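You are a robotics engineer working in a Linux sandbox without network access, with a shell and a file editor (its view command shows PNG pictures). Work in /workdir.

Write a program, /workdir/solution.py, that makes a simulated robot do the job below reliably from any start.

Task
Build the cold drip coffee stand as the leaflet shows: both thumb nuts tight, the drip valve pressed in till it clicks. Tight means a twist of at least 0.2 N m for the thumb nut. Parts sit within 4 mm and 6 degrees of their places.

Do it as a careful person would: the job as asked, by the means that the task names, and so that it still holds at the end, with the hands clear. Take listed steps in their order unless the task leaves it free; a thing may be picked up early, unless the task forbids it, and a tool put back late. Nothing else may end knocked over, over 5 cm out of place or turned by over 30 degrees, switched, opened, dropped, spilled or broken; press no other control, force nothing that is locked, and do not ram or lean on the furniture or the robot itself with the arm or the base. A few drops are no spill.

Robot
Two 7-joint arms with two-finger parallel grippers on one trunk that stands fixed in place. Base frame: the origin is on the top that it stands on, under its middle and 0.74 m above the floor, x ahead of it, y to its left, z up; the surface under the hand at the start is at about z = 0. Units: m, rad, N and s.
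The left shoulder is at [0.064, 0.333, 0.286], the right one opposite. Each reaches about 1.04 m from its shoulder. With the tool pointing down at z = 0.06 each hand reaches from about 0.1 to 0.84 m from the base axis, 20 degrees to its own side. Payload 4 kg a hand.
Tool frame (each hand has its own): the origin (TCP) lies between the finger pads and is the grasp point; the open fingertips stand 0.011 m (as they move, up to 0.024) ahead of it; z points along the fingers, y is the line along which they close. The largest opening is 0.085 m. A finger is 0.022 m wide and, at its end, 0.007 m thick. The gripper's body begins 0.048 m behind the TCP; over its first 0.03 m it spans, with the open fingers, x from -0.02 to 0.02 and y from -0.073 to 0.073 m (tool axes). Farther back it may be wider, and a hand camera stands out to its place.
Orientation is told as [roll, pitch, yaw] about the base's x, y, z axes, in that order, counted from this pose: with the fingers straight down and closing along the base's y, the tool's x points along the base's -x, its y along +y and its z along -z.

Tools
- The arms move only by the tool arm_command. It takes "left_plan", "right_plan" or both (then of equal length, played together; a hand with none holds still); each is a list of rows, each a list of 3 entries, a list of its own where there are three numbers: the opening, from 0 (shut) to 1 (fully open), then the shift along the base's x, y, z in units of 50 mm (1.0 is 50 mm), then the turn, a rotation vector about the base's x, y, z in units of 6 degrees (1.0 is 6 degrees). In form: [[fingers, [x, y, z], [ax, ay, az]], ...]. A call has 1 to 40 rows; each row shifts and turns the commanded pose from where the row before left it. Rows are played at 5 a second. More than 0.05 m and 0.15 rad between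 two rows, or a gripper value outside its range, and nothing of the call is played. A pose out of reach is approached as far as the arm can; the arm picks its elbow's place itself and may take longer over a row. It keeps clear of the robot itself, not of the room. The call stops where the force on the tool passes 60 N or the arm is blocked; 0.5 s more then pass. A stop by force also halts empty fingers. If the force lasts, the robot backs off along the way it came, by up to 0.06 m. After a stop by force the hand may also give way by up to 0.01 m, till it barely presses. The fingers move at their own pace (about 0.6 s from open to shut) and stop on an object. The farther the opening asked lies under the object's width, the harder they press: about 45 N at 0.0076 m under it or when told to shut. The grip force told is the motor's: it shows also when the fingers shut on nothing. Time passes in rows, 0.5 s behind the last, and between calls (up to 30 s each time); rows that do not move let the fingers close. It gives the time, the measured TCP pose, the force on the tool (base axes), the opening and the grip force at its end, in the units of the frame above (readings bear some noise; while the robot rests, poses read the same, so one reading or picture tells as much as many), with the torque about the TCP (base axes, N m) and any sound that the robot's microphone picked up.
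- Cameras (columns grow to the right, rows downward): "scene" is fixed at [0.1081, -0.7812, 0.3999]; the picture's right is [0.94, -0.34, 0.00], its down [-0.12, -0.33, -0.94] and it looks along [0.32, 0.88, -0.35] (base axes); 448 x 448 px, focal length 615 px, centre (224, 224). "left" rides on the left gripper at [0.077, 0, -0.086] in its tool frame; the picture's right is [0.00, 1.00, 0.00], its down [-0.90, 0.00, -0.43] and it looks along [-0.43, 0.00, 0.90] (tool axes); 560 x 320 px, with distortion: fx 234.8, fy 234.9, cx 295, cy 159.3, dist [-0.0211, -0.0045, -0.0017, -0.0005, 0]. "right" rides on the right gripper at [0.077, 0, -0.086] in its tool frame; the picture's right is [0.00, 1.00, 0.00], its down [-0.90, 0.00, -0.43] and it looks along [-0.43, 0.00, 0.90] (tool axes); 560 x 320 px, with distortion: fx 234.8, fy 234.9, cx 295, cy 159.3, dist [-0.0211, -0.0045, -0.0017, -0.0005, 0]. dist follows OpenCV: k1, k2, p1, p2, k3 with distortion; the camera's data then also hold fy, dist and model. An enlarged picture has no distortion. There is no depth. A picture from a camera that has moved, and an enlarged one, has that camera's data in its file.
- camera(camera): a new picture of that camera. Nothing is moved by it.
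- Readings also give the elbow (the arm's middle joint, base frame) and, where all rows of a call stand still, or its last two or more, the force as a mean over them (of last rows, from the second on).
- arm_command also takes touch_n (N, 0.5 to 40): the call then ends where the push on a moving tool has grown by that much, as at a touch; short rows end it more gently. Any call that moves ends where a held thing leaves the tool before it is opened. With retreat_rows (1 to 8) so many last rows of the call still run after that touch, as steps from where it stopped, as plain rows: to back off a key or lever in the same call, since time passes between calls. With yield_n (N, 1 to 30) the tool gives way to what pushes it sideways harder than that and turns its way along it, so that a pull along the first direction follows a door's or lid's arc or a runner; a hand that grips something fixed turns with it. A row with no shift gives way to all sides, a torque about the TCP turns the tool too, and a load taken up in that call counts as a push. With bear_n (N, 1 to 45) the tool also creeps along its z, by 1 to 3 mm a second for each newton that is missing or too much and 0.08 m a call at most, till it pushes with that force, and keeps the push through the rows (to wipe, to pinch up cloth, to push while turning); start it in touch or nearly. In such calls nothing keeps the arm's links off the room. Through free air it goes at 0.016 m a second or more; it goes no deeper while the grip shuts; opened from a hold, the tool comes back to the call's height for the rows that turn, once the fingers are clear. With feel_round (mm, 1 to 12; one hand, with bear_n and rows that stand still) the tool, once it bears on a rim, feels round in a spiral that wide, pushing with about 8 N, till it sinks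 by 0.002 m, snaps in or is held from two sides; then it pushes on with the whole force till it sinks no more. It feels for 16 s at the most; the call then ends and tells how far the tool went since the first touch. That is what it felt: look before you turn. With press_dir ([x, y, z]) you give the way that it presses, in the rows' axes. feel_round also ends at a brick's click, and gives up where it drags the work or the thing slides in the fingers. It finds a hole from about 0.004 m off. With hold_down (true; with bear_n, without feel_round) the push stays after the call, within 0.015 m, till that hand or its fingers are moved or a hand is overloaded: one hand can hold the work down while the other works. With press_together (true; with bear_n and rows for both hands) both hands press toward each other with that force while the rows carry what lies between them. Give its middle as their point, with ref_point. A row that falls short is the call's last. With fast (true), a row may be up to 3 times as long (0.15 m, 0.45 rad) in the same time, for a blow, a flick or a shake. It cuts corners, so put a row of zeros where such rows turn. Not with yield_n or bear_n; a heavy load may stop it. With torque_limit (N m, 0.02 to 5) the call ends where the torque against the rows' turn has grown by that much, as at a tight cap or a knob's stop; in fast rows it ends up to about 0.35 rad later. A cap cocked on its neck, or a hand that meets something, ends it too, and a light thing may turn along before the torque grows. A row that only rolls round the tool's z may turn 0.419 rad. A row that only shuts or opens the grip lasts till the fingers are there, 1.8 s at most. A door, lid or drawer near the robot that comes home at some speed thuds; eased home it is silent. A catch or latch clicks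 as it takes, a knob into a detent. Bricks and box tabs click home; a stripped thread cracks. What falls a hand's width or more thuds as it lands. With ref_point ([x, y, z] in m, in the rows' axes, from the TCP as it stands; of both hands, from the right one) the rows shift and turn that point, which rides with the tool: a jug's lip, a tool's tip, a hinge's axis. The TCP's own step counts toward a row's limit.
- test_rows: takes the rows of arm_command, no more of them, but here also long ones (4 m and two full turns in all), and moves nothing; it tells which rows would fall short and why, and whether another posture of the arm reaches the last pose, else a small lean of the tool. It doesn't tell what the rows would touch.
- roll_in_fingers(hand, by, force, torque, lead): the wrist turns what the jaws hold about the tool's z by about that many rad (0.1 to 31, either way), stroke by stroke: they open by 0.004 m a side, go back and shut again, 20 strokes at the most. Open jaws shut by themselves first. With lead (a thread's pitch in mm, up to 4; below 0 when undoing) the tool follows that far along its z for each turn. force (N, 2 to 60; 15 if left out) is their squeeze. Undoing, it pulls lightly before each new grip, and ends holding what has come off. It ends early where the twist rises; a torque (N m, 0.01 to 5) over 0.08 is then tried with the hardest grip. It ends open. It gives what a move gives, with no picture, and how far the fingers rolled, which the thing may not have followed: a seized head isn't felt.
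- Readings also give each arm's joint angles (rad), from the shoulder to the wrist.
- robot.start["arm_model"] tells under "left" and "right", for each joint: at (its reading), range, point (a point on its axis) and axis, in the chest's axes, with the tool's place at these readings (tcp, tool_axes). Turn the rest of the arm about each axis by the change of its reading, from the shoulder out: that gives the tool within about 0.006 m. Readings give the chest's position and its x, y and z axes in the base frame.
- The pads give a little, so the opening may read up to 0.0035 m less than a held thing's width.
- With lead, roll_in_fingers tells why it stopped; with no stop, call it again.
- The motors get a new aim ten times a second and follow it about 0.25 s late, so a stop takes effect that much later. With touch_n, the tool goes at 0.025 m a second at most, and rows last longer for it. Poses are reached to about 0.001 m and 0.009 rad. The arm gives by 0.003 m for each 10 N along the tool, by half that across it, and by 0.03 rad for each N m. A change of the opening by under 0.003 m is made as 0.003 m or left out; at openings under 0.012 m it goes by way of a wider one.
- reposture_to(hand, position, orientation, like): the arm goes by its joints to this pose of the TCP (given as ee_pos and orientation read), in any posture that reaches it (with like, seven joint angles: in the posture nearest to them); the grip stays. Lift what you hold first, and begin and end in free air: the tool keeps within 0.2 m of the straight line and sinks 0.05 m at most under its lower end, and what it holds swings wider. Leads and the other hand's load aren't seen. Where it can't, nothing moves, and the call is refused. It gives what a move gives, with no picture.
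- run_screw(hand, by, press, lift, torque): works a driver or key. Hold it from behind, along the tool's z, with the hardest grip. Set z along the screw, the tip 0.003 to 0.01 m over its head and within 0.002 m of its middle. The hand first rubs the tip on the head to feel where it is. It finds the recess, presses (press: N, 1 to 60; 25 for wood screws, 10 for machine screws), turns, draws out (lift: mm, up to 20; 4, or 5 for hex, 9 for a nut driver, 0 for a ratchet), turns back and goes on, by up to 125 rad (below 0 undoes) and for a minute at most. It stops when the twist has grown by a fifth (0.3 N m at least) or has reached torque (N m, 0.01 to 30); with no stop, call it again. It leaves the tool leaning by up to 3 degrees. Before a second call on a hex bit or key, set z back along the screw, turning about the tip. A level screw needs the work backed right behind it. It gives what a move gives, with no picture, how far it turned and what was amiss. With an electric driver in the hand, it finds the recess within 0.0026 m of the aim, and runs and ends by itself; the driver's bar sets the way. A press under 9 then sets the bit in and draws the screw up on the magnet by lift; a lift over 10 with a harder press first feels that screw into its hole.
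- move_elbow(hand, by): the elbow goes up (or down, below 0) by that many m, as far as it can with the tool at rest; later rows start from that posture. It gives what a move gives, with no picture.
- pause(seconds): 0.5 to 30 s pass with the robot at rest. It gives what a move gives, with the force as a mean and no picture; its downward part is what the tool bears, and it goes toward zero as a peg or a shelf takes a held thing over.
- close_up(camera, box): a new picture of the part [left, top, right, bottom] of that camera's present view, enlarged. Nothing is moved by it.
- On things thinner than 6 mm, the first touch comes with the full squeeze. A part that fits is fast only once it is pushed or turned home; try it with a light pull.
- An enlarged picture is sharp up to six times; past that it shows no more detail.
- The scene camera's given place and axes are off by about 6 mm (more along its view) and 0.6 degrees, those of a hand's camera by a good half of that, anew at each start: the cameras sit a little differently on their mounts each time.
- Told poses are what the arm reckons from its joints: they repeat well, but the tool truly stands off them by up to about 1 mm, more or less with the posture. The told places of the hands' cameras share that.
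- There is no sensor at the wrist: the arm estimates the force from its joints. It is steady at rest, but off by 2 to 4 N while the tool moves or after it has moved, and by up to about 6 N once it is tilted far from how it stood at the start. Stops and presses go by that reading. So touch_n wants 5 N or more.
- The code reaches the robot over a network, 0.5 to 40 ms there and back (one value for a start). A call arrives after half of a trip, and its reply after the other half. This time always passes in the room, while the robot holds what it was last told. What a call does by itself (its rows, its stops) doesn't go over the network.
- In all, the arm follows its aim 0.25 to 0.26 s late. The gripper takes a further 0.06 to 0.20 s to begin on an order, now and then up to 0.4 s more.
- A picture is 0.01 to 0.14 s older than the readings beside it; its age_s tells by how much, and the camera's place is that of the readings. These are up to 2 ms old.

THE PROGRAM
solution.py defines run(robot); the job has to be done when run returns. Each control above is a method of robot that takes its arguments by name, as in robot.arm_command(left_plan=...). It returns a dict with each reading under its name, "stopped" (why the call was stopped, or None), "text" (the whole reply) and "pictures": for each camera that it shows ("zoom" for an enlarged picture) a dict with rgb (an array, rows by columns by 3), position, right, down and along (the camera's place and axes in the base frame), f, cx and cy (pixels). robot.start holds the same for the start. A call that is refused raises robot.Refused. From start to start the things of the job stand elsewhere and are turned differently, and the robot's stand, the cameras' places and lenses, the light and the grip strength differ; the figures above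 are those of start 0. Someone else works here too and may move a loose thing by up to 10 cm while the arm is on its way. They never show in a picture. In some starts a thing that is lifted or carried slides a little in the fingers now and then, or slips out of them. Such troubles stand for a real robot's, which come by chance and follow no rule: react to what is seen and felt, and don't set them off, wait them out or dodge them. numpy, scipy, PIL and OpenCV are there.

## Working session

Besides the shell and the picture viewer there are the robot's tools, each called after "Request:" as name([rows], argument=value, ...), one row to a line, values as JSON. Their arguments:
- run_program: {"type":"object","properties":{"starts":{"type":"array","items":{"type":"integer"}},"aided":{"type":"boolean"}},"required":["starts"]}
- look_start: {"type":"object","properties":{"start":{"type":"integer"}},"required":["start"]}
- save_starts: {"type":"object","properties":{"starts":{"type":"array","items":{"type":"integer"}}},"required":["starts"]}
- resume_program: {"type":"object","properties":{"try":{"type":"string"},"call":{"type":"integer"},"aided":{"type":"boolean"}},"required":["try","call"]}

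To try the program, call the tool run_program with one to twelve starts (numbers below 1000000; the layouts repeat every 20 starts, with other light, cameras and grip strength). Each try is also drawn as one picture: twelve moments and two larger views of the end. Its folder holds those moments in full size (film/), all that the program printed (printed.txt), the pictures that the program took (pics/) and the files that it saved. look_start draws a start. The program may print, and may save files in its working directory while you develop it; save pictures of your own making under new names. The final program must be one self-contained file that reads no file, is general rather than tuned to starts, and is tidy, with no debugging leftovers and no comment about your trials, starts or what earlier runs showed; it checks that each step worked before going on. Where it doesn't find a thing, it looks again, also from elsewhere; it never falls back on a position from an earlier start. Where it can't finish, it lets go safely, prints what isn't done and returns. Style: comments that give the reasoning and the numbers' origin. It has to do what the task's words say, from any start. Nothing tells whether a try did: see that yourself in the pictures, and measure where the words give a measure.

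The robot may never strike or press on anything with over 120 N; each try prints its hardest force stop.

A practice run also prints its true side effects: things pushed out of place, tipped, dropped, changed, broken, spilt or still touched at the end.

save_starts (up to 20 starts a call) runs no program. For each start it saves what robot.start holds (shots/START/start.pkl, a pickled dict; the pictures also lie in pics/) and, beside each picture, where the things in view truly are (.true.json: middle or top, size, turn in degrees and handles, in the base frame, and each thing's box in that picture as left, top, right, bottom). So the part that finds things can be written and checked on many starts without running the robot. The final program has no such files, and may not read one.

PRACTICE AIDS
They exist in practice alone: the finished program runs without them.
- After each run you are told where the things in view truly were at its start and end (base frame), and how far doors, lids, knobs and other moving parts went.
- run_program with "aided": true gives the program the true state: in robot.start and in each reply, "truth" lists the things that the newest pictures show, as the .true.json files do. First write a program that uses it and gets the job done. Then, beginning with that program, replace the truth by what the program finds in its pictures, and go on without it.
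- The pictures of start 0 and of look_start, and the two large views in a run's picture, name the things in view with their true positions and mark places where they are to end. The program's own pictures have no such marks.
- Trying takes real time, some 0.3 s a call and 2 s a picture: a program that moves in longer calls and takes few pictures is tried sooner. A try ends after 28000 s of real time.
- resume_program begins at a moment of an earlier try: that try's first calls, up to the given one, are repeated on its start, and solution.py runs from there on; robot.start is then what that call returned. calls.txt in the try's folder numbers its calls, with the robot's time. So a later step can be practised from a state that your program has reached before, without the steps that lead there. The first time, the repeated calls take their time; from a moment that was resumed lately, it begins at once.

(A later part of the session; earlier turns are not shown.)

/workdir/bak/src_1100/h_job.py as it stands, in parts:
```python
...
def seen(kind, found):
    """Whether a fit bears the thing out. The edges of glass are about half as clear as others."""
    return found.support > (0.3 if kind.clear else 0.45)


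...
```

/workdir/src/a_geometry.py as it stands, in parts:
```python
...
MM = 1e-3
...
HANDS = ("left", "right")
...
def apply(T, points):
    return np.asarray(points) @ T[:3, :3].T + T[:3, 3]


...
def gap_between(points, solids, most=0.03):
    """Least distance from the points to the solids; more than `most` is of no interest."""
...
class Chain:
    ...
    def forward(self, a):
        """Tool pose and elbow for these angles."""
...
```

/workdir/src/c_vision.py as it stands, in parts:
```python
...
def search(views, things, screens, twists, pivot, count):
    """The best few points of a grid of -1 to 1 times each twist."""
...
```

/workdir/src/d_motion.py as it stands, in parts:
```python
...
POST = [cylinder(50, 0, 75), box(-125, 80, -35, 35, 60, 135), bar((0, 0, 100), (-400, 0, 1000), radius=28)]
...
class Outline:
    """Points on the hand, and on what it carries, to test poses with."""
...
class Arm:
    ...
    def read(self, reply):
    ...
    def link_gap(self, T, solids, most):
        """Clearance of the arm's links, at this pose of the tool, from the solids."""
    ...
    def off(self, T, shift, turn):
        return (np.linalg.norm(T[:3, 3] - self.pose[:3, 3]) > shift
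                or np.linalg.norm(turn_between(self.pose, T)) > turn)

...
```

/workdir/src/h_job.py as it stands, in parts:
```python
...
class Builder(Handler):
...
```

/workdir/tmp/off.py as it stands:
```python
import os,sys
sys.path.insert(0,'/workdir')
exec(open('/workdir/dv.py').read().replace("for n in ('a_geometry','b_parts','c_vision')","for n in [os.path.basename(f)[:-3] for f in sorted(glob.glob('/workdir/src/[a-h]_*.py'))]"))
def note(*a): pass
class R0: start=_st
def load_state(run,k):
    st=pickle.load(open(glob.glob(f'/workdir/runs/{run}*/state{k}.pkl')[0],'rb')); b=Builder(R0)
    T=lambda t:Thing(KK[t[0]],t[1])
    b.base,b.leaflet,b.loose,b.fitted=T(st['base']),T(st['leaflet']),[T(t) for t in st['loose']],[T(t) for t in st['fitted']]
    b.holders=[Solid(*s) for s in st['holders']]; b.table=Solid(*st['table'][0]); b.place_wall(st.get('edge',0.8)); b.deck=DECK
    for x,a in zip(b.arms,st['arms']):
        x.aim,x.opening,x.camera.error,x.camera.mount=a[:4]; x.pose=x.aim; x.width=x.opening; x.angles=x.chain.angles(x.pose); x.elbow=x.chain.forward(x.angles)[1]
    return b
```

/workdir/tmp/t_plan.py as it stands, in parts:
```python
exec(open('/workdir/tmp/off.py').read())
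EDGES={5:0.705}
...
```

Request:
run_program(starts=[52,53,54,55,56,57], aided=true)

```text
start 52: the program ran to its end; ended at 1938 s after 758 calls; force stops 0; side effects: none; picture: runs/031_start52/film.png
truly, at the start (base frame, m): stand base middle [0.287, 0.087, 0.132], turned 91.0 degrees; long sleeve middle [0.436, 0.362, 0.07], turned -87.0 degrees; short sleeve middle [0.442, 0.262, 0.053], turned -87.0 degrees; stand shelf middle [0.244, 0.409, 0.017], turned -87.0 degrees; long sleeve middle [0.439, 0.312, 0.07], turned -87.0 degrees; short sleeve middle [0.445, 0.212, 0.053], turned -87.0 degrees; stand shelf middle [0.334, 0.414, 0.017], turned -87.0 degrees; coffee jug middle [0.428, 0.062, 0.046], turned -107.0 degrees; grounds cup middle [0.176, -0.201, 0.034], turned -34.0 degrees; water tank middle [0.113, 0.077, 0.051], turned -76.0 degrees; steel filter middle [0.285, -0.214, 0.023], turned -90.0 degrees; cup lid middle [0.337, -0.099, 0.008], turned -160.0 degrees; tank lid middle [0.258, -0.301, 0.008], turned 175.0 degrees; thumb nut middle [0.214, 0.251, 0.007], turned 162.0 degrees; drip valve middle [0.433, -0.03, 0.066], turned -56.0 degrees; valve holder middle [0.431, -0.03, 0.016], turned -56.0 degrees
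truly, at the end (base frame, m): stand base middle [0.287, 0.088, 0.132], turned 91.0 degrees; long sleeve middle [0.287, 0.017, 0.082], turned 24.0 degrees; short sleeve middle [0.286, 0.158, 0.194], turned 64.0 degrees; stand shelf middle [0.286, 0.087, 0.242], turned 91.0 degrees; long sleeve middle [0.286, 0.157, 0.082], turned 65.0 degrees; short sleeve middle [0.287, 0.018, 0.194], turned 44.0 degrees; stand shelf middle [0.287, 0.087, 0.147], turned 91.0 degrees; coffee jug middle [0.286, 0.088, 0.062], turned -97.0 degrees; grounds cup middle [0.288, 0.087, 0.17], turned 56.0 degrees; water tank middle [0.286, 0.088, 0.281], turned 15.0 degrees; cup lid middle [0.288, 0.086, 0.204], turned -50.0 degrees; tank lid middle [0.287, 0.088, 0.332], turned -73.0 degrees; thumb nut middle [0.287, 0.018, 0.254], turned 106.0 degrees; thumb nut middle [0.286, 0.158, 0.254], turned -117.0 degrees; drip valve middle [0.286, 0.088, 0.296], turned -95.0 degrees; yellow lid middle [0.25, -0.728, 0.02], turned -90.0 degrees
edge 0.705
0 1   SLID jug 4.64
  SLID jug 3.67
2 3 4 5 6 7 8 9 10 11 12 13 14

start 53: the program ran to its end; ended at 1986 s after 841 calls; force stops 0; side effects: none; picture: runs/031_start53/film.png
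truly, at the start (base frame, m): stand base middle [0.329, 0.079, 0.132], turned 82.0 degrees; long sleeve middle [0.492, 0.357, 0.07], turned -89.0 degrees; short sleeve middle [0.493, 0.257, 0.053], turned -89.0 degrees; stand shelf middle [0.23, 0.34, 0.017], turned -87.0 degrees; long sleeve middle [0.493, 0.307, 0.07], turned -89.0 degrees; short sleeve middle [0.494, 0.207, 0.053], turned -89.0 degrees; stand shelf middle [0.32, 0.345, 0.017], turned -87.0 degrees; coffee jug middle [0.41, 0.241, 0.046], turned -69.0 degrees; grounds cup middle [0.148, -0.138, 0.034], turned 126.0 degrees; water tank middle [0.156, 0.112, 0.051], turned 151.0 degrees; steel filter middle [0.443, -0.028, 0.023], turned -168.0 degrees; tank lid middle [0.446, -0.33, 0.008], turned 170.0 degrees; thumb nut middle [0.256, 0.485, 0.007], turned 5.0 degrees; thumb nut middle [0.566, 0.316, 0.007], turned -92.0 degrees; drip valve middle [0.496, 0.048, 0.066], turned -84.0 degrees; leaflet middle [0.657, 0.013, 0.133], turned -90.0 degrees
truly, at the end (base frame, m): stand base middle [0.328, 0.079, 0.132], turned 82.0 degrees; long sleeve middle [0.338, 0.149, 0.082], turned -117.0 degrees; short sleeve middle [0.338, 0.148, 0.194], turned -97.0 degrees; stand shelf middle [0.329, 0.08, 0.147], turned 82.0 degrees; long sleeve middle [0.319, 0.01, 0.082], turned 32.0 degrees; short sleeve middle [0.319, 0.01, 0.194], turned -107.0 degrees; stand shelf middle [0.328, 0.079, 0.242], turned -98.0 degrees; coffee jug middle [0.328, 0.079, 0.062], turned -76.0 degrees; grounds cup middle [0.329, 0.08, 0.17], turned -152.0 degrees; water tank middle [0.329, 0.079, 0.281], turned -118.0 degrees; steel filter middle [0.33, 0.08, 0.178], turned -156.0 degrees; cup lid middle [0.329, 0.08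, 0.204], turned 7.0 degrees; tank lid middle [0.329, 0.079, 0.332], turned -131.0 degrees; thumb nut middle [0.319, 0.01, 0.254], turned -92.0 degrees; thumb nut middle [0.338, 0.149, 0.254], turned -78.0 degrees; drip valve middle [0.329, 0.079, 0.296], turned 19.0 degrees
edge 0.797
0 1 Looking again, since the jug is not where it was.
Looking again, since the jug is not where it was.
2 3 4 5 6 7 8 9 10 11 12 13 14

start 54: the program ran to its end; ended at 2432 s after 1047 calls; force stops 0; side effects: none; picture: runs/031_start54/film.png
truly, at the start (base frame, m): stand base middle [0.145, 0.044, 0.132], turned 97.0 degrees; long sleeve middle [0.481, 0.429, 0.07], turned -94.0 degrees; short sleeve middle [0.475, 0.329, 0.053], turned -94.0 degrees; stand shelf middle [0.23, 0.267, 0.017], turned -116.0 degrees; long sleeve middle [0.478, 0.379, 0.07], turned -94.0 degrees; short sleeve middle [0.472, 0.279, 0.053], turned -94.0 degrees; stand shelf middle [0.31, 0.227, 0.017], turned -116.0 degrees; coffee jug middle [0.36, 0.056, 0.046], turned 19.0 degrees; grounds cup middle [0.182, -0.133, 0.034], turned -167.0 degrees; water tank middle [0.466, -0.264, 0.051], turned -172.0 degrees; steel filter middle [0.448, 0.039, 0.023], turned -107.0 degrees; cup lid middle [0.429, -0.374, 0.008], turned 120.0 degrees; tank lid middle [0.182, -0.374, 0.008], turned 5.0 degrees; thumb nut middle [0.446, 0.501, 0.007], turned 12.0 degrees; thumb nut middle [0.293, 0.449, 0.007], turned -72.0 degrees; drip valve middle [0.328, -0.156, 0.066], turned -79.0 degrees
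truly, at the end (base frame, m): stand base middle [0.143, 0.045, 0.132], turned 96.0 degrees; long sleeve middle [0.135, 0.115, 0.082], turned -175.0 degrees; short sleeve middle [0.151, -0.024, 0.194], turned 23.0 degrees; stand shelf middle [0.143, 0.046, 0.147], turned -84.0 degrees; long sleeve middle [0.151, -0.024, 0.082], turned -168.0 degrees; short sleeve middle [0.136, 0.115, 0.194], turned 33.0 degrees; stand shelf middle [0.143, 0.046, 0.242], turned -84.0 degrees; coffee jug middle [0.143, 0.045, 0.062], turned -25.0 degrees; grounds cup middle [0.144, 0.046, 0.17], turned -72.0 degrees; water tank middle [0.144, 0.047, 0.281], turned -105.0 degrees; steel filter middle [0.144, 0.045, 0.178], turned -20.0 degrees; cup lid middle [0.144, 0.046, 0.204], turned -129.0 degrees; tank lid middle [0.143, 0.046, 0.332], turned 12.0 degrees; thumb nut middle [0.136, 0.115, 0.254], turned 23.0 degrees; thumb nut middle [0.151, -0.024, 0.254], turned 9.0 degrees; drip valve middle [0.144, 0.047, 0.296], turned 178.0 degrees
edge 0.755
Looking again, since the left arm finds no way.
0 1 2 3 Looking again, since the left arm finds no way.
4 5 Looking again, since the right arm finds no way.
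6 Looking again, since the left arm finds no way.
7 8 9 10 Looking again, since the right arm finds no way.
11 12 Looking again, since the right arm finds no way.
13 14

start 55: the program ran to its end; ended at 1830 s after 774 calls; force stops 0; side effects: none; picture: runs/031_start55/film.png
truly, at the start (base frame, m): stand base middle [0.346, 0.001, 0.132], turned -78.0 degrees; long sleeve middle [0.516, 0.321, 0.07], turned -104.0 degrees; short sleeve middle [0.492, 0.223, 0.053], turned -104.0 degrees; stand shelf middle [0.196, 0.264, 0.017], turned -90.0 degrees; long sleeve middle [0.504, 0.272, 0.07], turned -104.0 degrees; short sleeve middle [0.481, 0.175, 0.053], turned -104.0 degrees; stand shelf middle [0.286, 0.264, 0.017], turned -90.0 degrees; coffee jug middle [0.474, 0.029, 0.046], turned 28.0 degrees; grounds cup middle [0.34, -0.176, 0.034], turned -146.0 degrees; water tank middle [0.317, -0.344, 0.051], turned 65.0 degrees; steel filter middle [0.202, 0.023, 0.023], turned -149.0 degrees; cup lid middle [0.5, -0.439, 0.008], turned 119.0 degrees; tank lid middle [0.528, -0.257, 0.008], turned 172.0 degrees; thumb nut middle [0.414, 0.54, 0.007], turned 95.0 degrees; thumb nut middle [0.33, 0.407, 0.007], turned 20.0 degrees; drip valve middle [0.49, -0.125, 0.066], turned -71.0 degrees
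truly, at the end (base frame, m): stand base middle [0.345, 0.0, 0.132], turned -77.0 degrees; long sleeve middle [0.36, -0.068, 0.082], turned 60.0 degrees; short sleeve middle [0.33, 0.069, 0.194], turned -121.0 degrees; stand shelf middle [0.345, 0.0, 0.147], turned -77.0 degrees; long sleeve middle [0.329, 0.069, 0.082], turned 59.0 degrees; short sleeve middle [0.36, -0.068, 0.194], turned -110.0 degrees; stand shelf middle [0.345, 0.0, 0.242], turned 103.0 degrees; coffee jug middle [0.345, 0.0, 0.062], turned 161.0 degrees; grounds cup middle [0.345, 0.001, 0.17], turned -43.0 degrees; water tank middle [0.345, 0.0, 0.281], turned -102.0 degrees; tank lid middle [0.345, 0.0, 0.332], turned -135.0 degrees; thumb nut middle [0.33, 0.068, 0.254], turned 172.0 degrees; thumb nut middle [0.361, -0.068, 0.254], turned 26.0 degrees; drip valve middle [0.345, 0.0, 0.296], turned 21.0 degrees
edge 0.805
0 1 2 3 4 5 6 7 8 9 10 11 12 13 14

start 56: the program ran to its end; ended at 2145 s after 960 calls; force stops 0; side effects: none; picture: runs/031_start56/film.png
truly, at the start (base frame, m): stand base middle [0.329, -0.045, 0.132], turned 16.0 degrees; long sleeve middle [0.478, 0.273, 0.07], turned -83.0 degrees; short sleeve middle [0.49, 0.173, 0.053], turned -83.0 degrees; stand shelf middle [0.201, 0.184, 0.017], turned -69.0 degrees; long sleeve middle [0.484, 0.223, 0.07], turned -83.0 degrees; short sleeve middle [0.496, 0.124, 0.053], turned -83.0 degrees; stand shelf middle [0.285, 0.217, 0.017], turned -69.0 degrees; coffee jug middle [0.445, -0.408, 0.046], turned -74.0 degrees; grounds cup middle [0.316, -0.405, 0.034], turned 26.0 degrees; water tank middle [0.281, -0.275, 0.051], turned 111.0 degrees; steel filter middle [0.214, -0.193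, 0.023], turned -178.0 degrees; cup lid middle [0.383, -0.534, 0.008], turned -165.0 degrees; tank lid middle [0.527, -0.272, 0.008], turned -177.0 degrees; thumb nut middle [0.393, 0.31, 0.007], turned -167.0 degrees; thumb nut middle [0.562, 0.248, 0.007], turned -43.0 degrees; drip valve middle [0.426, -0.239, 0.066], turned -127.0 degrees
truly, at the end (base frame, m): stand base middle [0.329, -0.044, 0.132], turned 17.0 degrees; long sleeve middle [0.396, -0.024, 0.082], turned -86.0 degrees; short sleeve middle [0.262, -0.064, 0.194], turned 24.0 degrees; stand shelf middle [0.329, -0.043, 0.147], turned -163.0 degrees; long sleeve middle [0.263, -0.064, 0.082], turned 24.0 degrees; short sleeve middle [0.396, -0.023, 0.194], turned 83.0 degrees; stand shelf middle [0.329, -0.043, 0.242], turned -163.0 degrees; coffee jug middle [0.329, -0.043, 0.062], turned -47.0 degrees; water tank middle [0.33, -0.042, 0.281], turned 124.0 degrees; tank lid middle [0.33, -0.042, 0.332], turned -131.0 degrees; thumb nut middle [0.262, -0.064, 0.254], turned 161.0 degrees; thumb nut middle [0.396, -0.024, 0.254], turned -83.0 degrees; drip valve middle [0.426, -0.239, 0.066], turned -127.0 degrees
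edge 0.805
0 1 2 3 Looking again, since the grounds cup is not where it was.
4 5 6 7 8 9 10 11 12 13 Looking again, since the drip valve is not where it was.
Looking again, since the drip valve is not where it was.
Looking again, since the drip valve is not where it was.
Looking again, since the drip valve is not where it was.
Looking again, since the drip valve is not where it was.
Looking again, since the drip valve is not where it was.
Looking again, since the drip valve is not where it was.
ENDED Trouble('the drip valve is not where it was')

start 57: the program ran to its end; ended at 729 s after 347 calls; force stops 0; side effects: none; picture: runs/031_start57/film.png
truly, at the start (base frame, m): stand base middle [0.166, 0.006, 0.132], turned 101.0 degrees; long sleeve middle [0.495, 0.273, 0.07], turned -96.0 degrees; short sleeve middle [0.485, 0.174, 0.053], turned -96.0 degrees; stand shelf middle [0.241, 0.312, 0.017], turned -104.0 degrees; long sleeve middle [0.49, 0.224, 0.07], turned -96.0 degrees; short sleeve middle [0.479, 0.124, 0.053], turned -96.0 degrees; stand shelf middle [0.329, 0.291, 0.017], turned -104.0 degrees; coffee jug middle [0.446, 0.029, 0.046], turned 92.0 degrees; grounds cup middle [0.342, -0.245, 0.034], turned 22.0 degrees; water tank middle [0.344, -0.385, 0.051], turned -52.0 degrees; steel filter middle [0.178, -0.154, 0.023], turned 92.0 degrees; cup lid middle [0.486, -0.265, 0.008], turned -59.0 degrees; tank lid middle [0.231, -0.281, 0.008], turned -67.0 degrees; thumb nut middle [0.378, 0.487, 0.007], turned 89.0 degrees; thumb nut middle [0.202, 0.464, 0.007], turned 110.0 degrees; drip valve middle [0.374, -0.155, 0.066], turned -86.0 degrees
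truly, at the end (base frame, m): stand base middle [0.166, 0.006, 0.132], turned 101.0 degrees; long sleeve middle [0.495, 0.273, 0.07], turned -96.0 degrees; short sleeve middle [0.485, 0.174, 0.053], turned -96.0 degrees; stand shelf middle [0.241, 0.312, 0.017], turned -104.0 degrees; long sleeve middle [0.49, 0.224, 0.07], turned -96.0 degrees; short sleeve middle [0.479, 0.124, 0.053], turned -96.0 degrees; stand shelf middle [0.329, 0.291, 0.017], turned -104.0 degrees; coffee jug middle [0.446, 0.029, 0.046], turned 92.0 degrees; grounds cup middle [0.342, -0.245, 0.034], turned 22.0 degrees; water tank middle [0.344, -0.385, 0.051], turned -52.0 degrees; steel filter middle [0.178, -0.154, 0.023], turned 92.0 degrees; cup lid middle [0.486, -0.265, 0.008], turned -59.0 degrees; tank lid middle [0.231, -0.281, 0.008], turned -67.0 degrees; thumb nut middle [0.378, 0.487, 0.007], turned 89.0 degrees; thumb nut middle [0.202, 0.464, 0.007], turned 110.0 degrees; drip valve middle [0.374, -0.155, 0.066], turned -86.0 degrees
edge 0.755
Looking again, since the right arm finds no way.
edge 0.755
Looking again, since the right arm finds no way.
edge 0.755
Looking again, since the right arm finds no way.
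edge 0.755
Looking again, since the right arm finds no way.
edge 0.755
Looking again, since the right arm finds no way.
edge 0.755
Looking again, since the right arm finds no way.
edge 0.755
Looking again, since the right arm finds no way.
edge 0.755
ENDED Trouble('the right arm finds no way')
```

```bash
cd /workdir; head -n 75 runs/031_start57/notes.txt | cut -c1-260
```

```text
  posture right [-0.78  0.75  1.53  1.71 -0.76  1.44 -2.29] [ 0.26 -3.06] [  82.85 -216.47  -95.17]
   TEXT move_elbow right hand out of reach, approached as far as the arm can: row 1
     elbow [-0.48  0.35  0.74  1.72 -0.26  1.17 -2.8 ] [ 13.75 -79.47 -10.17] [0.  0.2 0.1]
     repost [ 0.04  0.26  0.05  1.74 -0.02  1.13 -3.05] [  0.95 -10.77  -0.27] [ 0.1  0.2 -0.2]
  posture right [-0.33  0.29 -0.61  1.26  0.16  1.64  0.66] [0.27 0.82] [32.16 29.43 -3.97]
   TEXT move_elbow right hand out of reach, approached as far as the arm can: row 1
     elbow [-0.33  0.29 -0.61  1.26  0.16  1.64  0.66] [32.36 29.53 -2.87] [-0.3  0.4 -0.2]
     repost [-0.71  0.27 -0.07  1.25  0.02  1.63  0.8 ] [ 0.46 -0.47  0.23] [-0.1  0.1  0.2]
  posture left [ 0.09  0.28 -0.65  1.57  0.17  1.35  2.56] [0.22 2.74] [27.3  53.23 -5.49]
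     repost [-0.37  0.22 -0.04  1.58  0.01  1.33  2.73] [ 3.5   8.43 -0.39] [ 0.2 -0.2  0. ]
  posture left [ 0.22  0.3   0.79  1.27 -0.22  1.65 -0.6 ] [ 0.27 -0.82] [ 45.2  -39.59  -5.77]
   TEXT move_elbow left hand out of reach, approached as far as the arm can: row 1
     elbow [ 0.47  0.27  0.41  1.26 -0.11  1.63 -0.71] [ 18.   -18.59  -0.77] [-0.3  0.   0. ]
     repost [ 0.7   0.26  0.08  1.25 -0.02  1.63 -0.79] [-0.7  -0.69  0.13] [-0.5  0.1  0. ]
  posture left [ 0.55 -0.01  0.14  1.83 -0.41  0.94 -2.27] [-0.   -2.28] [-3.47  4.33  0.33]
  posture left [ 0.71  0.26  0.06  1.26 -0.01  1.62 -0.81] [ 0.27 -0.82] [-1.7  -0.39  0.13]
  posture right [-0.51 -0.06 -0.06  1.88  0.34  0.9   2.42] [-0.06  2.41] [-3.38 -5.68  0.22]
edge 0.755
  posture right [-0.73  0.26 -0.04  1.25  0.01  1.62  0.81] [0.27 0.82] [-2.74 -1.47  0.13]
  posture left [ 0.66 -0.19  0.02  1.8   0.12  1.45 -0.91] [-0.2 -0.9] [-4.76  6.7   0.24]
  posture left [ 0.43  0.25 -0.22  1.35  0.19  1.51 -1.36] [ 0.24 -1.32] [-5.31 21.93 -0.77]
  posture left [-0.14  0.32 -0.39  1.28  0.24  1.64 -2.08] [ 0.29 -1.98] [17.4  36.35 -2.76]
   TEXT move_elbow left hand out of reach, approached as far as the arm can: row 1
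     elbow [-0.14  0.32 -0.39  1.28  0.24  1.64 -2.08] [17.4  36.35 -2.76] [-0.7 -0.2  0.2]
     repost [-0.41  0.29  0.02  1.29  0.12  1.62 -1.96] [1.7  4.35 0.44] [-0.  -0.3 -0.1]
  posture left [-0.72 -0.04 -0.18  1.67  0.08  1.62 -2.47] [-0.05 -2.48] [ 1.56  0.67 -0.24]
  posture left [ 0.41  0.28  0.5   1.26 -0.13  1.64 -0.69] [ 0.27 -0.82] [ 25.4  -23.59  -2.07]
   TEXT move_elbow left hand out of reach, approached as far as the arm can: row 1
     elbow [ 0.41  0.28  0.5   1.26 -0.13  1.64 -0.69] [ 25.4  -23.59  -2.07] [-0.4  0.1 -0.7]
     repost [ 0.73  0.27  0.04  1.25 -0.01  1.63 -0.8 ] [-1.9   2.41  0.43] [-0.3  0.2 -0.7]
  posture right [-0.61 -0.25  0.05  1.84 -0.1   1.48  1.01] [-0.25  1.04] [2.27 1.48 0.55]
  posture right [-0.36  0.23  0.26  1.38 -0.2   1.52  1.47] [0.22 1.41] [ -3.04 -23.13  -0.64]
  posture right [ 0.23  0.36  0.41  1.21 -0.26  1.67  2.17] [0.34 2.05] [ 22.5  -37.26  -3.11]
   TEXT move_elbow right hand out of reach, approached as far as the arm can: row 1
     elbow [ 0.23  0.36  0.41  1.21 -0.26  1.67  2.17] [ 22.5  -37.26  -3.11] [0.2 0.3 0.2]
     repost [ 0.48  0.34  0.02  1.22 -0.13  1.65  2.06] [ 4.5  -6.26 -0.11] [-0.3  0.2 -0.5]
  posture right [ 0.8   0.04  0.19  1.6  -0.08  1.62  2.56] [0.03 2.56] [ 5.7  -4.98 -0.35]
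  detect base [169.85   8.48 132.  ] 0.00 0.72
  posture right [ 0.47  0.39  0.8   1.34 -0.1   1.63 -2.08] [ 0.29 -2.34] [ 76.12 -36.82 -12.97]
   TEXT move_elbow right hand out of reach, approached as far as the arm can: row 1
     elbow [ 0.59  0.35  0.59  1.34 -0.02  1.62 -2.16] [ 53.02 -27.72  -5.77] [-0.77  0.37  0.63]
     repost [ 0.98  0.29 -0.    1.36  0.15  1.64 -2.34] [ 4.82 -2.92  0.13] [-0.37 -0.43  0.23]
   TEXT arm_command right hand out of reach, approached as far as the arm can: row 7 (row 7: the arm would meet the robot's body; short by 0.013 m and 0.07 rad)
  short [-17.86  -4.44   9.08] None
  posture right [ 1.68  0.09  0.33  1.57 -0.41  1.66 -1.32] [ 0.07 -1.34] [14.05  6.86 -0.65]
   TEXT arm_command right hand out of reach, approached as far as the arm can: row 2 (row 2: the arm would meet the robot's body; short by 0.019 m and 0.087 rad)
  short [-18.36  -4.64   9.48] None
  posture right [ 1.67  0.09  0.33  1.57 -0.41  1.66 -1.32] [ 0.07 -1.35] [14.09  6.43 -0.62]
   TEXT arm_command right hand out of reach, approached as far as the arm can: row 2 (row 2: the arm would meet the robot's body; short by 0.019 m and 0.087 rad)
  short [-18.36  -4.64   9.38] None
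  posture right [ 1.67  0.09  0.33  1.57 -0.41  1.66 -1.32] [ 0.07 -1.35] [14.08  6.43 -0.62]
   TEXT arm_command right hand out of reach, approached as far as the arm can: row 2 (row 2: the arm would meet the robot's body; short by 0.019 m and 0.087 rad)
  short [-18.36  -4.64   9.38] None
  posture right [ 1.67  0.09  0.33  1.57 -0.41  1.66 -1.32] [ 0.07 -1.35] [14.08  6.43 -0.62]
[49] trouble the right arm finds no way
  posture left [ 0.73  0.27  0.04  1.25 -0.01  1.63 -0.8 ] [ 0.27 -0.82] [-2.39  1.82  0.64]
  posture right [ 1.67  0.09  0.33  1.57 -0.41  1.66 -1.32] [ 0.07 -1.35] [14.08  6.43 -0.62]
  posture right [-0.03  0.39 -1.15  1.28  0.35  1.69  0.47] [0.27 0.82] [ 82.16  61.63 -18.07]
   TEXT move_elbow right hand out of reach, approached as far as the arm can: row 1
     elbow [-0.34  0.28 -0.6   1.26  0.16  1.64  0.66] [31.26 29.63 -2.87] [1.  0.4 0. ]
     repost [-0.72  0.27 -0.04  1.25  0.01  1.63  0.81] [-0.74 -2.37  0.13] [ 0.6  0.3 -0.2]
  posture left [ 0.58 -0.01  0.1   1.83 -0.4   0.94 -2.29] [-0.   -2.28] [-4.37  4.33  0.53]
  posture left [ 0.73  0.26  0.04  1.25 -0.01  1.62 -0.81] [ 0.27 -0.82] [-1.8   1.31  0.13]
  posture right [-0.53 -0.07 -0.04  1.89  0.34  0.89  2.42] [-0.06  2.41] [-4.28 -4.78  0.12]
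edge 0.755
  posture right [-0.72  0.27 -0.04  1.25  0.01  1.63  0.81] [0.27 0.82] [-0.84 -1.47  0.03]
  posture left [ 0.68 -0.2   0.01  1.8   0.11  1.45 -0.89] [-0.2 -0.9] [-3.76  4.6   0.24]
  posture left [ 0.39  0.25 -0.18  1.35  0.18  1.52 -1.35] [ 0.24 -1.32] [-3.61 19.13 -0.77]
  posture left [-0.17  0.32 -0.35  1.27  0.23  1.64 -2.07] [ 0.29 -1.98] [16.4  32.35 -2.76]
   TEXT move_elbow left hand out of reach, approached as far as the arm can: row 1
     elbow [-0.17  0.32 -0.35  1.27  0.23  1.64 -2.07] [16.4  32.35 -2.76] [ 0.3  0.1 -0.1]
  posture left [-0.4  -0.04 -0.48  1.67  0.07  1.62 -2.45] [-0.05 -2.48] [-3.14 -2.23 -0.24]
     repost [-0.85 -0.04 -0.05  1.68  0.08  1.62 -2.48] [ 2.56  2.67 -0.34] [-0.2  0.1 -0.1]
  posture left [ 0.3   0.29  0.66  1.27 -0.18  1.64 -0.64] [ 0.27 -0.82] [ 35.2  -32.69  -3.77]
   TEXT move_elbow left hand out of reach, approached as far as the arm can: row 1
```

```bash
cd /workdir && grep -n -B22 "trouble" runs/031_start54/notes.txt | cut -c1-230 | sed -n 1,100p
```

```text
101-  settle [ 1.02  0.26 -0.59] [-0.    0.01 -0.  ]
102-  settle [-0.58  0.06  0.41] [-0.    0.01 -0.  ]
103-  settle [ 0.22 -0.44 -0.09] [-0.    0.01 -0.  ]
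104-  lower 9.91 False [ -0.08  -0.34 -10.69] [ 2.4 -2.5  1.5]
105-  lower 231.31 False [  -1.78   -0.44 -229.98] [-1.4 -7.   3.7]
106-  lower 12.09 True [-2.58 -0.64 -4.17] [-0.2 -5.5  1.4]
107-  lower 6.59 True [-2.58 -0.64  0.  ] [-1.8 -5.5  2.4]
108-  seat 0.59 [-2.39 -0.56]
109-  posture left [-1.13  0.08 -1.18  2.01  0.45  1.49  0.7 ] [0.   0.76] [ 21.17 -18.91  -0.47]
110-     repost [-1.89  0.02 -0.38  2.02  0.41  1.47  0.76] [ 4.97 -5.81  0.53] [-0.09  0.35 -0.23]
111-   TEXT arm_command left hand out of reach, approached as far as the arm can: row 6 (row 6: the arm would meet the robot's body; short by 0.016 m and 0.122 rad)
112-  short [ 49.02 -66.82 -82.87] None
113-  posture left [-1.79  0.05 -0.35  1.71  0.37  1.77  0.75] [0.03 0.77] [ 9.89 -6.56 -0.23]
114-   TEXT arm_command left hand out of reach, approached as far as the arm can: row 2 (row 2: the arm would meet the robot's body; short by 0.016 m and 0.122 rad)
115-  short [ 49.02 -66.92 -82.97] None
116-  posture left [-1.79  0.05 -0.35  1.71  0.37  1.77  0.75] [0.03 0.77] [ 9.74 -5.75 -0.23]
117-   TEXT arm_command left hand out of reach, approached as far as the arm can: row 2 (row 2: the arm would meet the robot's body; short by 0.016 m and 0.122 rad)
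118-  short [ 49.02 -66.92 -82.97] None
119-  posture left [-1.79  0.05 -0.35  1.71  0.37  1.77  0.75] [0.03 0.77] [ 9.64 -5.94 -0.24]
120-   TEXT arm_command left hand out of reach, approached as far as the arm can: row 2 (row 2: the arm would meet the robot's body; short by 0.016 m and 0.122 rad)
121-  short [ 49.02 -66.92 -82.97] None
122-  posture left [-1.79  0.05 -0.35  1.71  0.37  1.77  0.75] [0.03 0.77] [ 9.64 -5.94 -0.24]
123:[108] trouble the left arm finds no way
--
300-  lower 117.15 False [   0.11    0.21 -118.  ] [ 0.4 -1.6  0.1]
301-  #54 held grounds cup: sup 0.72 n 139 shift [-0.21  0.18  0.41] turn [-0.    0.17  0.  ] 
302-  #55 locate shelf: sup 0.63 n 36 shift [ 0.07 -0.33 -0.15] turn [ 0. -0.  0.] 
303-  settle [ 0.05 -0.37  0.31] [-0.16 -0.19 -0.05]
304-  settle [ 0.15 -0.27 -0.19] [0.2  0.25 0.  ]
305-  settle [-0.15 -0.17 -0.39] [-0.15 -0.25 -0.05]
306-  lower 25.61 True [  0.05  -0.47 -19.89] [ 0.8 -1.2  2.2]
307-  lower 6.11 True [ 0.05 -0.17  0.  ] [ 2.7 -2.   1.7]
308-  seat 0.11 [ 0.19 -0.23]
309-   TEXT arm_command left hand out of reach, approached as far as the arm can: row 13 (row 13: the arm would meet the robot's body; short by 0.005 m and 0.07 rad)
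310-  short [-18.8   -2.34   9.93] None
311-  posture left [-1.51  0.06 -0.49  1.68  0.4   1.65  0.85] [0.04 0.87] [13.83 -6.54 -0.15]
312-   TEXT arm_command left hand out of reach, approached as far as the arm can: row 2 (row 2: the arm would meet the robot's body; short by 0.01 m and 0.122 rad)
313-  short [-19.    -2.34  10.13] None
314-  posture left [-1.51  0.06 -0.49  1.68  0.4   1.65  0.85] [0.04 0.87] [13.98 -6.19 -0.13]
315-   TEXT arm_command left hand out of reach, approached as far as the arm can: row 2 (row 2: the arm would meet the robot's body; short by 0.01 m and 0.122 rad)
316-  short [-19.1   -2.34  10.03] None
317-  posture left [-1.51  0.06 -0.49  1.68  0.4   1.65  0.85] [0.04 0.87] [13.95 -6.24 -0.13]
318-     repost [-1.87  0.04 -0.11  1.69  0.38  1.64  0.87] [ 6.85 -2.54 -0.33] [-0.1  0.1 -0.1]
319-   TEXT arm_command left hand out of reach, approached as far as the arm can: row 2 (row 2: the arm would meet the robot's body; short by 0.01 m and 0.122 rad)
320-  short [-19.1   -2.34  10.13] None
321-  posture left [-1.87  0.04 -0.11  1.69  0.38  1.64  0.87] [0.04 0.87] [ 6.94 -2.3  -0.32]
322:[296] trouble the left arm finds no way
--
416-  settle [0.13 0.14 0.3 ] [ 0.03 -0.12  0.  ]
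417-  lower 65.71 False [  0.43   0.34 -65.4 ] [-2.2 -0.7 -0.8]
418-  #76 held cup lid: sup 0.78 n 98 shift [-0.23  0.11 -1.07] turn [ 0.    0.09 -0.  ] 
419-  #77 locate grounds cup: sup 0.78 n 88 shift [-0.09 -0.17 -0.13] turn [-0.03 -0.01 -0.  ] 
420-  settle [-0.1  -0.32 -0.17] [0.23 0.31 0.  ]
421-  settle [-0.1  -0.22 -0.27] [-0.05 -0.18  0.  ]
422-  settle [0.1  0.38 0.03] [-0.05 -0.18  0.  ]
423-  lower 17.03 True [  0.4    0.08 -11.07] [-0.2 -0.5  1. ]
424-  lower 5.93 True [0.5  0.18 0.  ] [ 1.8 -2.   1.7]
425-  seat -0.07 [0.59 0.15]
426-   TEXT arm_command right hand out of reach, approached as far as the arm can: row 33 (row 33: the arm would meet the robot's body; short by 0.005 m and 0.122 rad)
427-  short [-7.4  -0.32 10.41] None
428-  posture right [ 1.46  0.31  0.7   1.35 -0.61  1.83 -0.78] [ 0.24 -0.94] [57.16 31.14 -7.16]
429-   TEXT arm_command right hand out of reach, approached as far as the arm can: row 2 (row 2: the arm would meet the robot's body; short by 0.006 m and 0.14 rad)
430-  short [-7.4  -0.32 10.41] None
431-  posture right [ 1.46  0.31  0.7   1.35 -0.61  1.83 -0.78] [ 0.24 -0.94] [57.35 30.74 -7.06]
432-   TEXT arm_command right hand out of reach, approached as far as the arm can: row 2 (row 2: the arm would meet the robot's body; short by 0.005 m and 0.105 rad)
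433-  short [-7.4  -0.32 10.41] None
434-  posture right [ 1.46  0.31  0.7   1.35 -0.61  1.83 -0.78] [ 0.24 -0.94] [57.35 30.74 -7.06]
435-   TEXT arm_command right hand out of reach, approached as far as the arm can: row 2 (row 2: the arm would meet the robot's body; short by 0.005 m and 0.105 rad)
436-  short [-7.4  -0.32 10.41] None
437-  posture right [ 1.46  0.31  0.7   1.35 -0.61  1.83 -0.78] [ 0.24 -0.94] [57.35 30.74 -7.06]
438:[407] trouble the right arm finds no way
--
496-  #86 locate base: sup 0.66 n 141 shift [ 0.11 -0.38 -0.28] turn [-0.08  0.   -0.  ] 
497-  settle [-0.09 -0.03 -0.52] [-0.1  -0.07 -0.11]
498-  settle [-0.29 -0.33  0.38] [-0.1  -0.07 -0.11]
499-  settle [0.31 0.57 0.18] [ 0.23  0.35 -0.08]
500-  lower 10.20 False [  0.71   0.37 -10.82] [ 3.1 -4.6  1. ]
501-  lower 101.21 False [   0.31   -0.13 -101.82] [ 2.8 -4.2  1.1]
502-  lower 10.00 True [ 0.21 -0.13 -4.62] [ 2.6 -2.4  0.7]
503-  lower 6.00 True [ 0.31 -0.13  0.  ] [ 2.9 -2.3  1.3]
504-  seat -0.00 [-0.11  0.09]
505-   TEXT arm_command left hand out of reach, approached as far as the arm can: row 27 (row 27: the arm would meet the robot's body; short by 0.004 m and 0.035 rad)
506-  short [-4.59 -2.61  3.33] None
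507-  posture left [-1.4   0.2  -0.67  1.49  0.37  1.95  0.54] [0.14 0.67] [ 41.31 -19.5   -3.44]
508-     repost [-1.89  0.14 -0.06  1.51  0.31  1.91  0.67] [ 7.31 -3.4  -0.14] [-0.5  0.  -0.2]
509-   TEXT arm_command left hand out of reach, approached as far as the arm can: row 2 (row 2: the arm would meet the robot's body; short by 0.004 m and 0.035 rad)
510-  short [-4.29 -2.41  3.63] None
511-  posture left [-1.89  0.14 -0.06  1.51  0.31  1.91  0.66] [0.14 0.67] [ 7.65 -2.78 -0.04]
512-   TEXT arm_command left hand out of reach, approached as far as the arm can: row 2 (row 2: the arm would meet the robot's body; short by 0.005 m and 0.035 rad)
513-  short [-4.29 -2.41  3.63] None
514-  posture left [-1.89  0.14 -0.06  1.51  0.31  1.91  0.66] [0.14 0.67] [ 7.65 -2.78 -0.04]
515-   TEXT arm_command left hand out of reach, approached as far as the arm can: row 2 (row 2: the arm would meet the robot's body; short by 0.005 m and 0.035 rad)
516-  short [-4.29 -2.41  3.63] None
517-  posture left [-1.89  0.14 -0.06  1.51  0.31  1.91  0.66] [0.14 0.67] [ 7.65 -2.78 -0.04]
518:[474] trouble the left arm finds no way
--
745-  #142 locate base: sup 0.76 n 50 shift [0.22 0.25 0.05] turn [ 0.   -0.1   0.22] 
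746-  settle [-0.14 -0.15  0.2 ] [-0.03 -0.01  0.  ]
747-  #143 held thumb nut: sup 0.86 n 49 shift [0.58 0.09 0.24] turn [ 0.    0.03 -0.  ] 
748-  #144 locate base: sup 0.77 n 61 shift [-0.04  0.17  0.12] turn [-0.08 -0.1  -0.02] 
```

```bash
cd /workdir && cat > tmp/t_body.py <<'EOF'
exec(open('/workdir/tmp/off.py').read())
import re
b=Builder(R0); seen=set()
for fn in sorted(glob.glob('/workdir/runs/0[23]*/notes.txt')):
    L=open(fn).read().split('\n')
    for i,l in enumerate(L):
        if "robot's body" in l or "would meet" in l:
            for k in range(i+1,min(i+4,len(L))):
                m=re.match(r'\s+posture (left|right) \[([^\]]*)\]',L[k])
                if m:
                    a=np.array(m[2].split(),float); arm=b.arms[HANDS.index(m[1])]; T,el=arm.chain.forward(a)
                    key=(fn,tuple(np.round(T[:3,3]/0.02)))
                    if key in seen: break
                    seen.add(key)
                    w=T[:3,3]-arm.chain.hand*T[:3,2]; cam=apply(T,(0.077,0,-0.086))
                    print(fn[14:25],m[1][0],'tcp',(T[:3,3]/MM).round(),'wrist',(w/MM).round(),'cam',(cam/MM).round(),'gap hand %.0f link %.0f'%(gap_between(apply(T,Outline(0.085).points),POST,0.3)/MM,arm.link_gap(T,POST,0.3)/MM),re.search(r'would meet[^;]*',l)[0][10:])
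                    break
EOF
python3 tmp/t_body.py; grep -h -o "would meet[^;]*" runs/0[23]*/notes.txt | sort | uniq -c
```

```text
030_start46 r tcp [ 61.  54. 404.] wrist [-74.  18. 680.] cam [-42.  24. 446.] gap hand 53 link 66  the robot's body
030_start46 l tcp [ 59.  39. 402.] wrist [-75.  -5. 678.] cam [-43.   5. 444.] gap hand 47 link 65  the robot's body
031_start54 l tcp [ 37.  88. 379.] wrist [-112.   50.  648.] cam [-69.  61. 416.] gap hand 33 link 37  the robot's body
031_start54 l tcp [ 63.  40. 375.] wrist [-69.  23. 655.] cam [-41.  16. 420.] gap hand 43 link 65  the robot's body
031_start54 r tcp [ 51.  56. 408.] wrist [-95.  62. 680.] cam [-55.  78. 448.] gap hand 53 link 58  the robot's body
031_start54 r tcp [ 49.  -6. 470.] wrist [-100.   -4.  741.] cam [-59.   1. 508.] gap hand 60 link 67  the robot's body
031_start54 r tcp [ 49.  -7. 473.] wrist [-102.   -8.  743.] cam [-60.  -1. 510.] gap hand 60 link 67  the robot's body
031_start54 r tcp [119.  13. 536.] wrist [-19. -31. 809.] cam [ 13.  -6. 576.] gap hand 153 link 169  the robot's body
031_start57 r tcp [ 48.  -7. 396.] wrist [-78.  -9. 678.] cam [-56. -22. 443.] gap hand 38 link 64  the robot's body
031_start57 r tcp [ 51.  -7. 396.] wrist [-74.  -8. 678.] cam [-53. -21. 443.] gap hand 40 link 66  the robot's body
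031_start57 r tcp [ 52. -11. 396.] wrist [-74. -12. 678.] cam [-52. -25. 443.] gap hand 42 link 67  the robot's body
     58 would meet the robot's body
```

View /workdir/runs/031_start54/film.png

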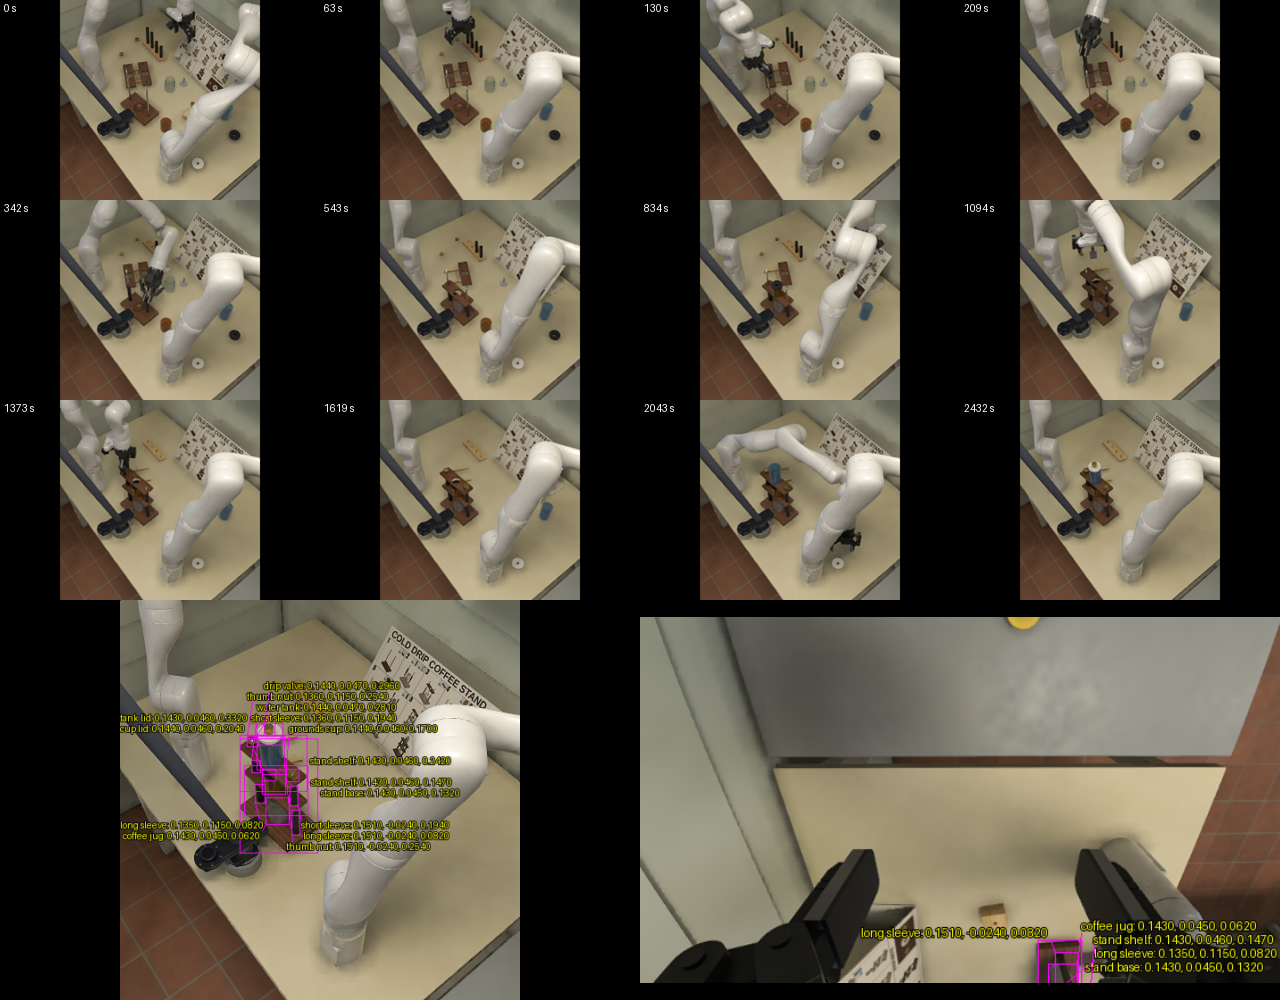

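```bash
cd /workdir && sed -n '/== state 14/,$p' runs/031_start56/notes.txt | grep -v "posture\|repost\|elbow" | cut -c1-200 | head -n 40; for s in 52 53 54 55 56 57; do echo $s $(stat -c %y runs/031_start$s/edge.pkl runs/031_start$s/state0.pkl runs/031_start$s/state7.pkl runs/031_start$s/notes.txt runs/031_start$s/film.png 2>/dev/null| cut -c12-19); done; grep -h "screw\|  nut\|press \|SOUND" runs/031_start5[235]/notes.txt | cut -c1-170
```

```text
== state 14 at call 743
[743] STEP drip valve True right 20.00 1.00
  #196 locate drip valve: sup 0.60 n 113 shift [ 6.17 -1.05  0.  ] turn [0. 0. 0.] 
[746] trouble the drip valve is not where it was
  follow 0.70 2126 [0.66 0.11]
  there drip valve 0.71 215
[768] STEP drip valve True right 20.00 1.00
  #197 locate drip valve: sup 0.61 n 113 shift [ 6.32 -1.05  0.  ] turn [0. 0. 0.] 
[772] trouble the drip valve is not where it was
  follow 0.70 2118 [ 0.08 -0.01]
  there drip valve 0.75 214
[797] STEP drip valve True right 20.00 1.00
  #198 locate drip valve: sup 0.60 n 113 shift [ 5.9  -0.68  0.  ] turn [0. 0. 0.] 
[801] trouble the drip valve is not where it was
  follow 0.70 2114 [-0.12  0.04]
  there drip valve 0.70 215
[828] STEP drip valve True right 20.00 1.00
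  #199 locate drip valve: sup 0.60 n 113 shift [ 6.17 -0.95  0.  ] turn [0. 0. 0.] 
[832] trouble the drip valve is not where it was
  follow 0.71 2122 [ 0.05 -0.14]
  there drip valve 0.76 209
[859] STEP drip valve True right 20.00 1.00
  #200 locate drip valve: sup 0.61 n 113 shift [ 5.8  -0.87  0.  ] turn [0. 0. 0.] 
[863] trouble the drip valve is not where it was
  follow 0.70 2109 [0.06 0.02]
  there drip valve 0.70 215
[890] STEP drip valve True right 20.00 1.00
  #201 locate drip valve: sup 0.60 n 113 shift [ 5.85 -0.96  0.  ] turn [0. 0. 0.] 
[894] trouble the drip valve is not where it was
  follow 0.70 2115 [-0.05  0.06]
  there drip valve 0.75 208
[921] STEP drip valve True right 20.00 1.00
  #202 locate drip valve: sup 0.59 n 113 shift [ 6.36 -0.86  0.  ] turn [0. 0. 0.] 
[925] trouble the drip valve is not where it was
  follow 0.70 2133 [-0.    0.04]
  there drip valve 0.77 208
[952] STEP drip valve True right 20.00 1.00
  #203 locate drip valve: sup 0.58 n 113 shift [ 5.79 -1.05  0.  ] turn [0. 0. 0.] 
[956] trouble the drip valve is not where it was
Traceback (most recent call last):
52 11:03:12 11:05:39 11:17:33 11:49:30 00:00:00
53 11:02:24 11:04:46 11:19:25 11:50:40 00:00:00
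54 11:02:35 11:05:06 11:19:09 12:00:00 00:00:00
55 11:02:35 11:05:20 11:17:17 11:47:46 00:00:00
56 11:03:09 11:05:30 11:18:11 11:51:47 00:00:00
57 11:12:47 11:14:01 00:00:00
  screw 16 0.30 None 14.31 6 [285.8 157.5 279.1] 40.70
  nut 4.84
  screw 16 0.30 None 15.71 6 [285.1 157.5 276.7] 40.70
  nut 1.65
  screw 12.30 0.30 the twist at the wrist rose to the torque asked for 8.05 5 [285.3 158.  275.4] 40.30
  nut -0.12
  screw 0.50 0.40 the twist at the wrist rose to the torque asked for 0.02 2 [285.4 158.2 275.3] 39.30
  screw 16 0.30 None 13.09 5 [287.4  17.6 278.7] 40.30
  nut 4.33
  screw 16 0.30 None 15.71 6 [287.7  17.  276.4] 39.30
  nut 1.22
  screw 10.13 0.30 the twist at the wrist rose to the torque asked for 8.76 5 [288.6  17.1 275.1] 39.30
  nut -0.37
  screw 0.50 0.40 the twist at the wrist rose to the torque asked for 0.02 2 [288.4  17.1 274.9] 39.30
  press 4.00 [-0.37  0.07 -2.66] [ 0.3 -0.2  2.6] []
  press 6.00 [-0.07 -0.13 -2.66] [ 0.2 -0.2  6.6] []
  press 8.00 [-0.27 -0.03 -2.76] [ 0.3 -0.2 10.1] []
  press 10.00 [-0.07 -0.13 -2.86] [ 0.1 -0.2 13.8] []
  press 12.00 [ 0.43 -0.43 -2.86] [-0.2 -0.1 17.3] []
  press 14.00 [ 0.43 -0.63 -3.06] [ 0.  -0.4 20.6] []
   SOUND heard snap
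  press 16.00 [ 0.53 -0.23 -3.76] [-0.6  1.2 23. ] ['snap']
  screw 16 0.30 None 14.14 6 [338.1 148.5 277.8] 39.20
  nut 5.10
  screw 16 0.30 None 15.71 6 [338.  148.8 275. ] 39.20
  nut 1.77
  screw 12.89 0.30 the twist at the wrist rose to the torque asked for 7.87 5 [338.  148.8 276. ] 39.20
  nut 0.01
  screw 0.50 0.40 the twist at the wrist rose to the torque asked for 0.02 2 [338.1 148.8 276. ] 39.20
  screw 16 0.30 None 16.00 6 [318.5  10.7 278.8] 39.20
  nut 3.64
  screw 16 0.30 None 15.88 6 [318.4  10.1 274.9] 39.20
  nut 0.67
  screw 7.37 0.30 the twist at the wrist rose to the torque asked for 5.62 4 [318.9  10.  275. ] 39.20
  nut -0.21
  screw 0.50 0.40 the twist at the wrist rose to the torque asked for 0.02 2 [318.7  10.  274.8] 39.20
  press 4.00 [ 0.42 -0.   -3.66] [0.  0.5 1.6] []
  press 6.00 [ 0.42 -0.   -3.76] [-0.1  0.7  4.1] []
  press 8.00 [ 0.12  0.2  -3.76] [0.1 0.8 7.7] []
  press 10.00 [ 0.72 -0.1  -3.86] [ 0.1  1.  11.5] []
  press 12.00 [ 0.82 -0.1  -3.96] [-0.3  1.  15.1] []
  press 14.00 [ 1.42 -0.6  -4.06] [-0.3  1.1 18.5] []
   SOUND heard snap
  press 16.00 [ 0.82 -0.   -4.86] [-1.3  1.6 21.3] ['snap']
  screw 16 0.30 None 14.84 6 [330.2  69.7 277.8] 40.30
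  nut 5.85
  screw 16 0.30 None 13.61 5 [329.6  70.5 277.1] 40.30
  nut 2.79
  screw 16 0.30 the twist at the wrist rose to the torque asked for 9.65 6 [329.5  69.7 275.5] 39.20
  nut -0.12
  screw 0.50 0.40 the twist at the wrist rose to the torque asked for 0.02 2 [329.6  69.9 275.3] 39.20
  screw 16 0.30 None 13.27 5 [360.7 -67.3 278.7] 39.20
  nut 3.98
  screw 16 0.30 None 15.71 6 [360.3 -67.7 276. ] 39.20
  nut 0.48
  screw 6.39 0.30 None 6.39 4 [360.6 -67.8 274.7] 39.20
  nut 1.14
  screw 9.74 0.30 the twist at the wrist rose to the torque asked for 2.37 3 [360.6 -68.2 275.6] 39.20
  nut -0.60
  screw 0.50 0.40 the twist at the wrist rose to the torque asked for 0.02 2 [360.6 -68.3 275.5] 39.20
  press 4.00 [-0.22 -0.36 -3.56] [-1.2  1.2  0.6] []
  press 6.00 [ 0.08 -0.06 -3.56] [-1.   0.5  4.9] []
  press 8.00 [-0.32  0.14 -3.66] [-1.   0.8  9.2] []
  press 10.00 [ 0.18  0.64 -3.56] [-1.5  0.3 10.8] []
  press 12.00 [ 0.58  0.74 -3.66] [-0.3 -0.5 15.2] []
  press 14.00 [ 0.38  0.84 -3.76] [-0.8 -0.9 17.6] []
  press 16.00 [ 0.58  1.04 -3.86] [-0.7 -0.9 21.2] []
   SOUND heard snap
  press 18.00 [ 0.38  0.74 -4.96] [-0.5 -2.5 23. ] ['snap']
```

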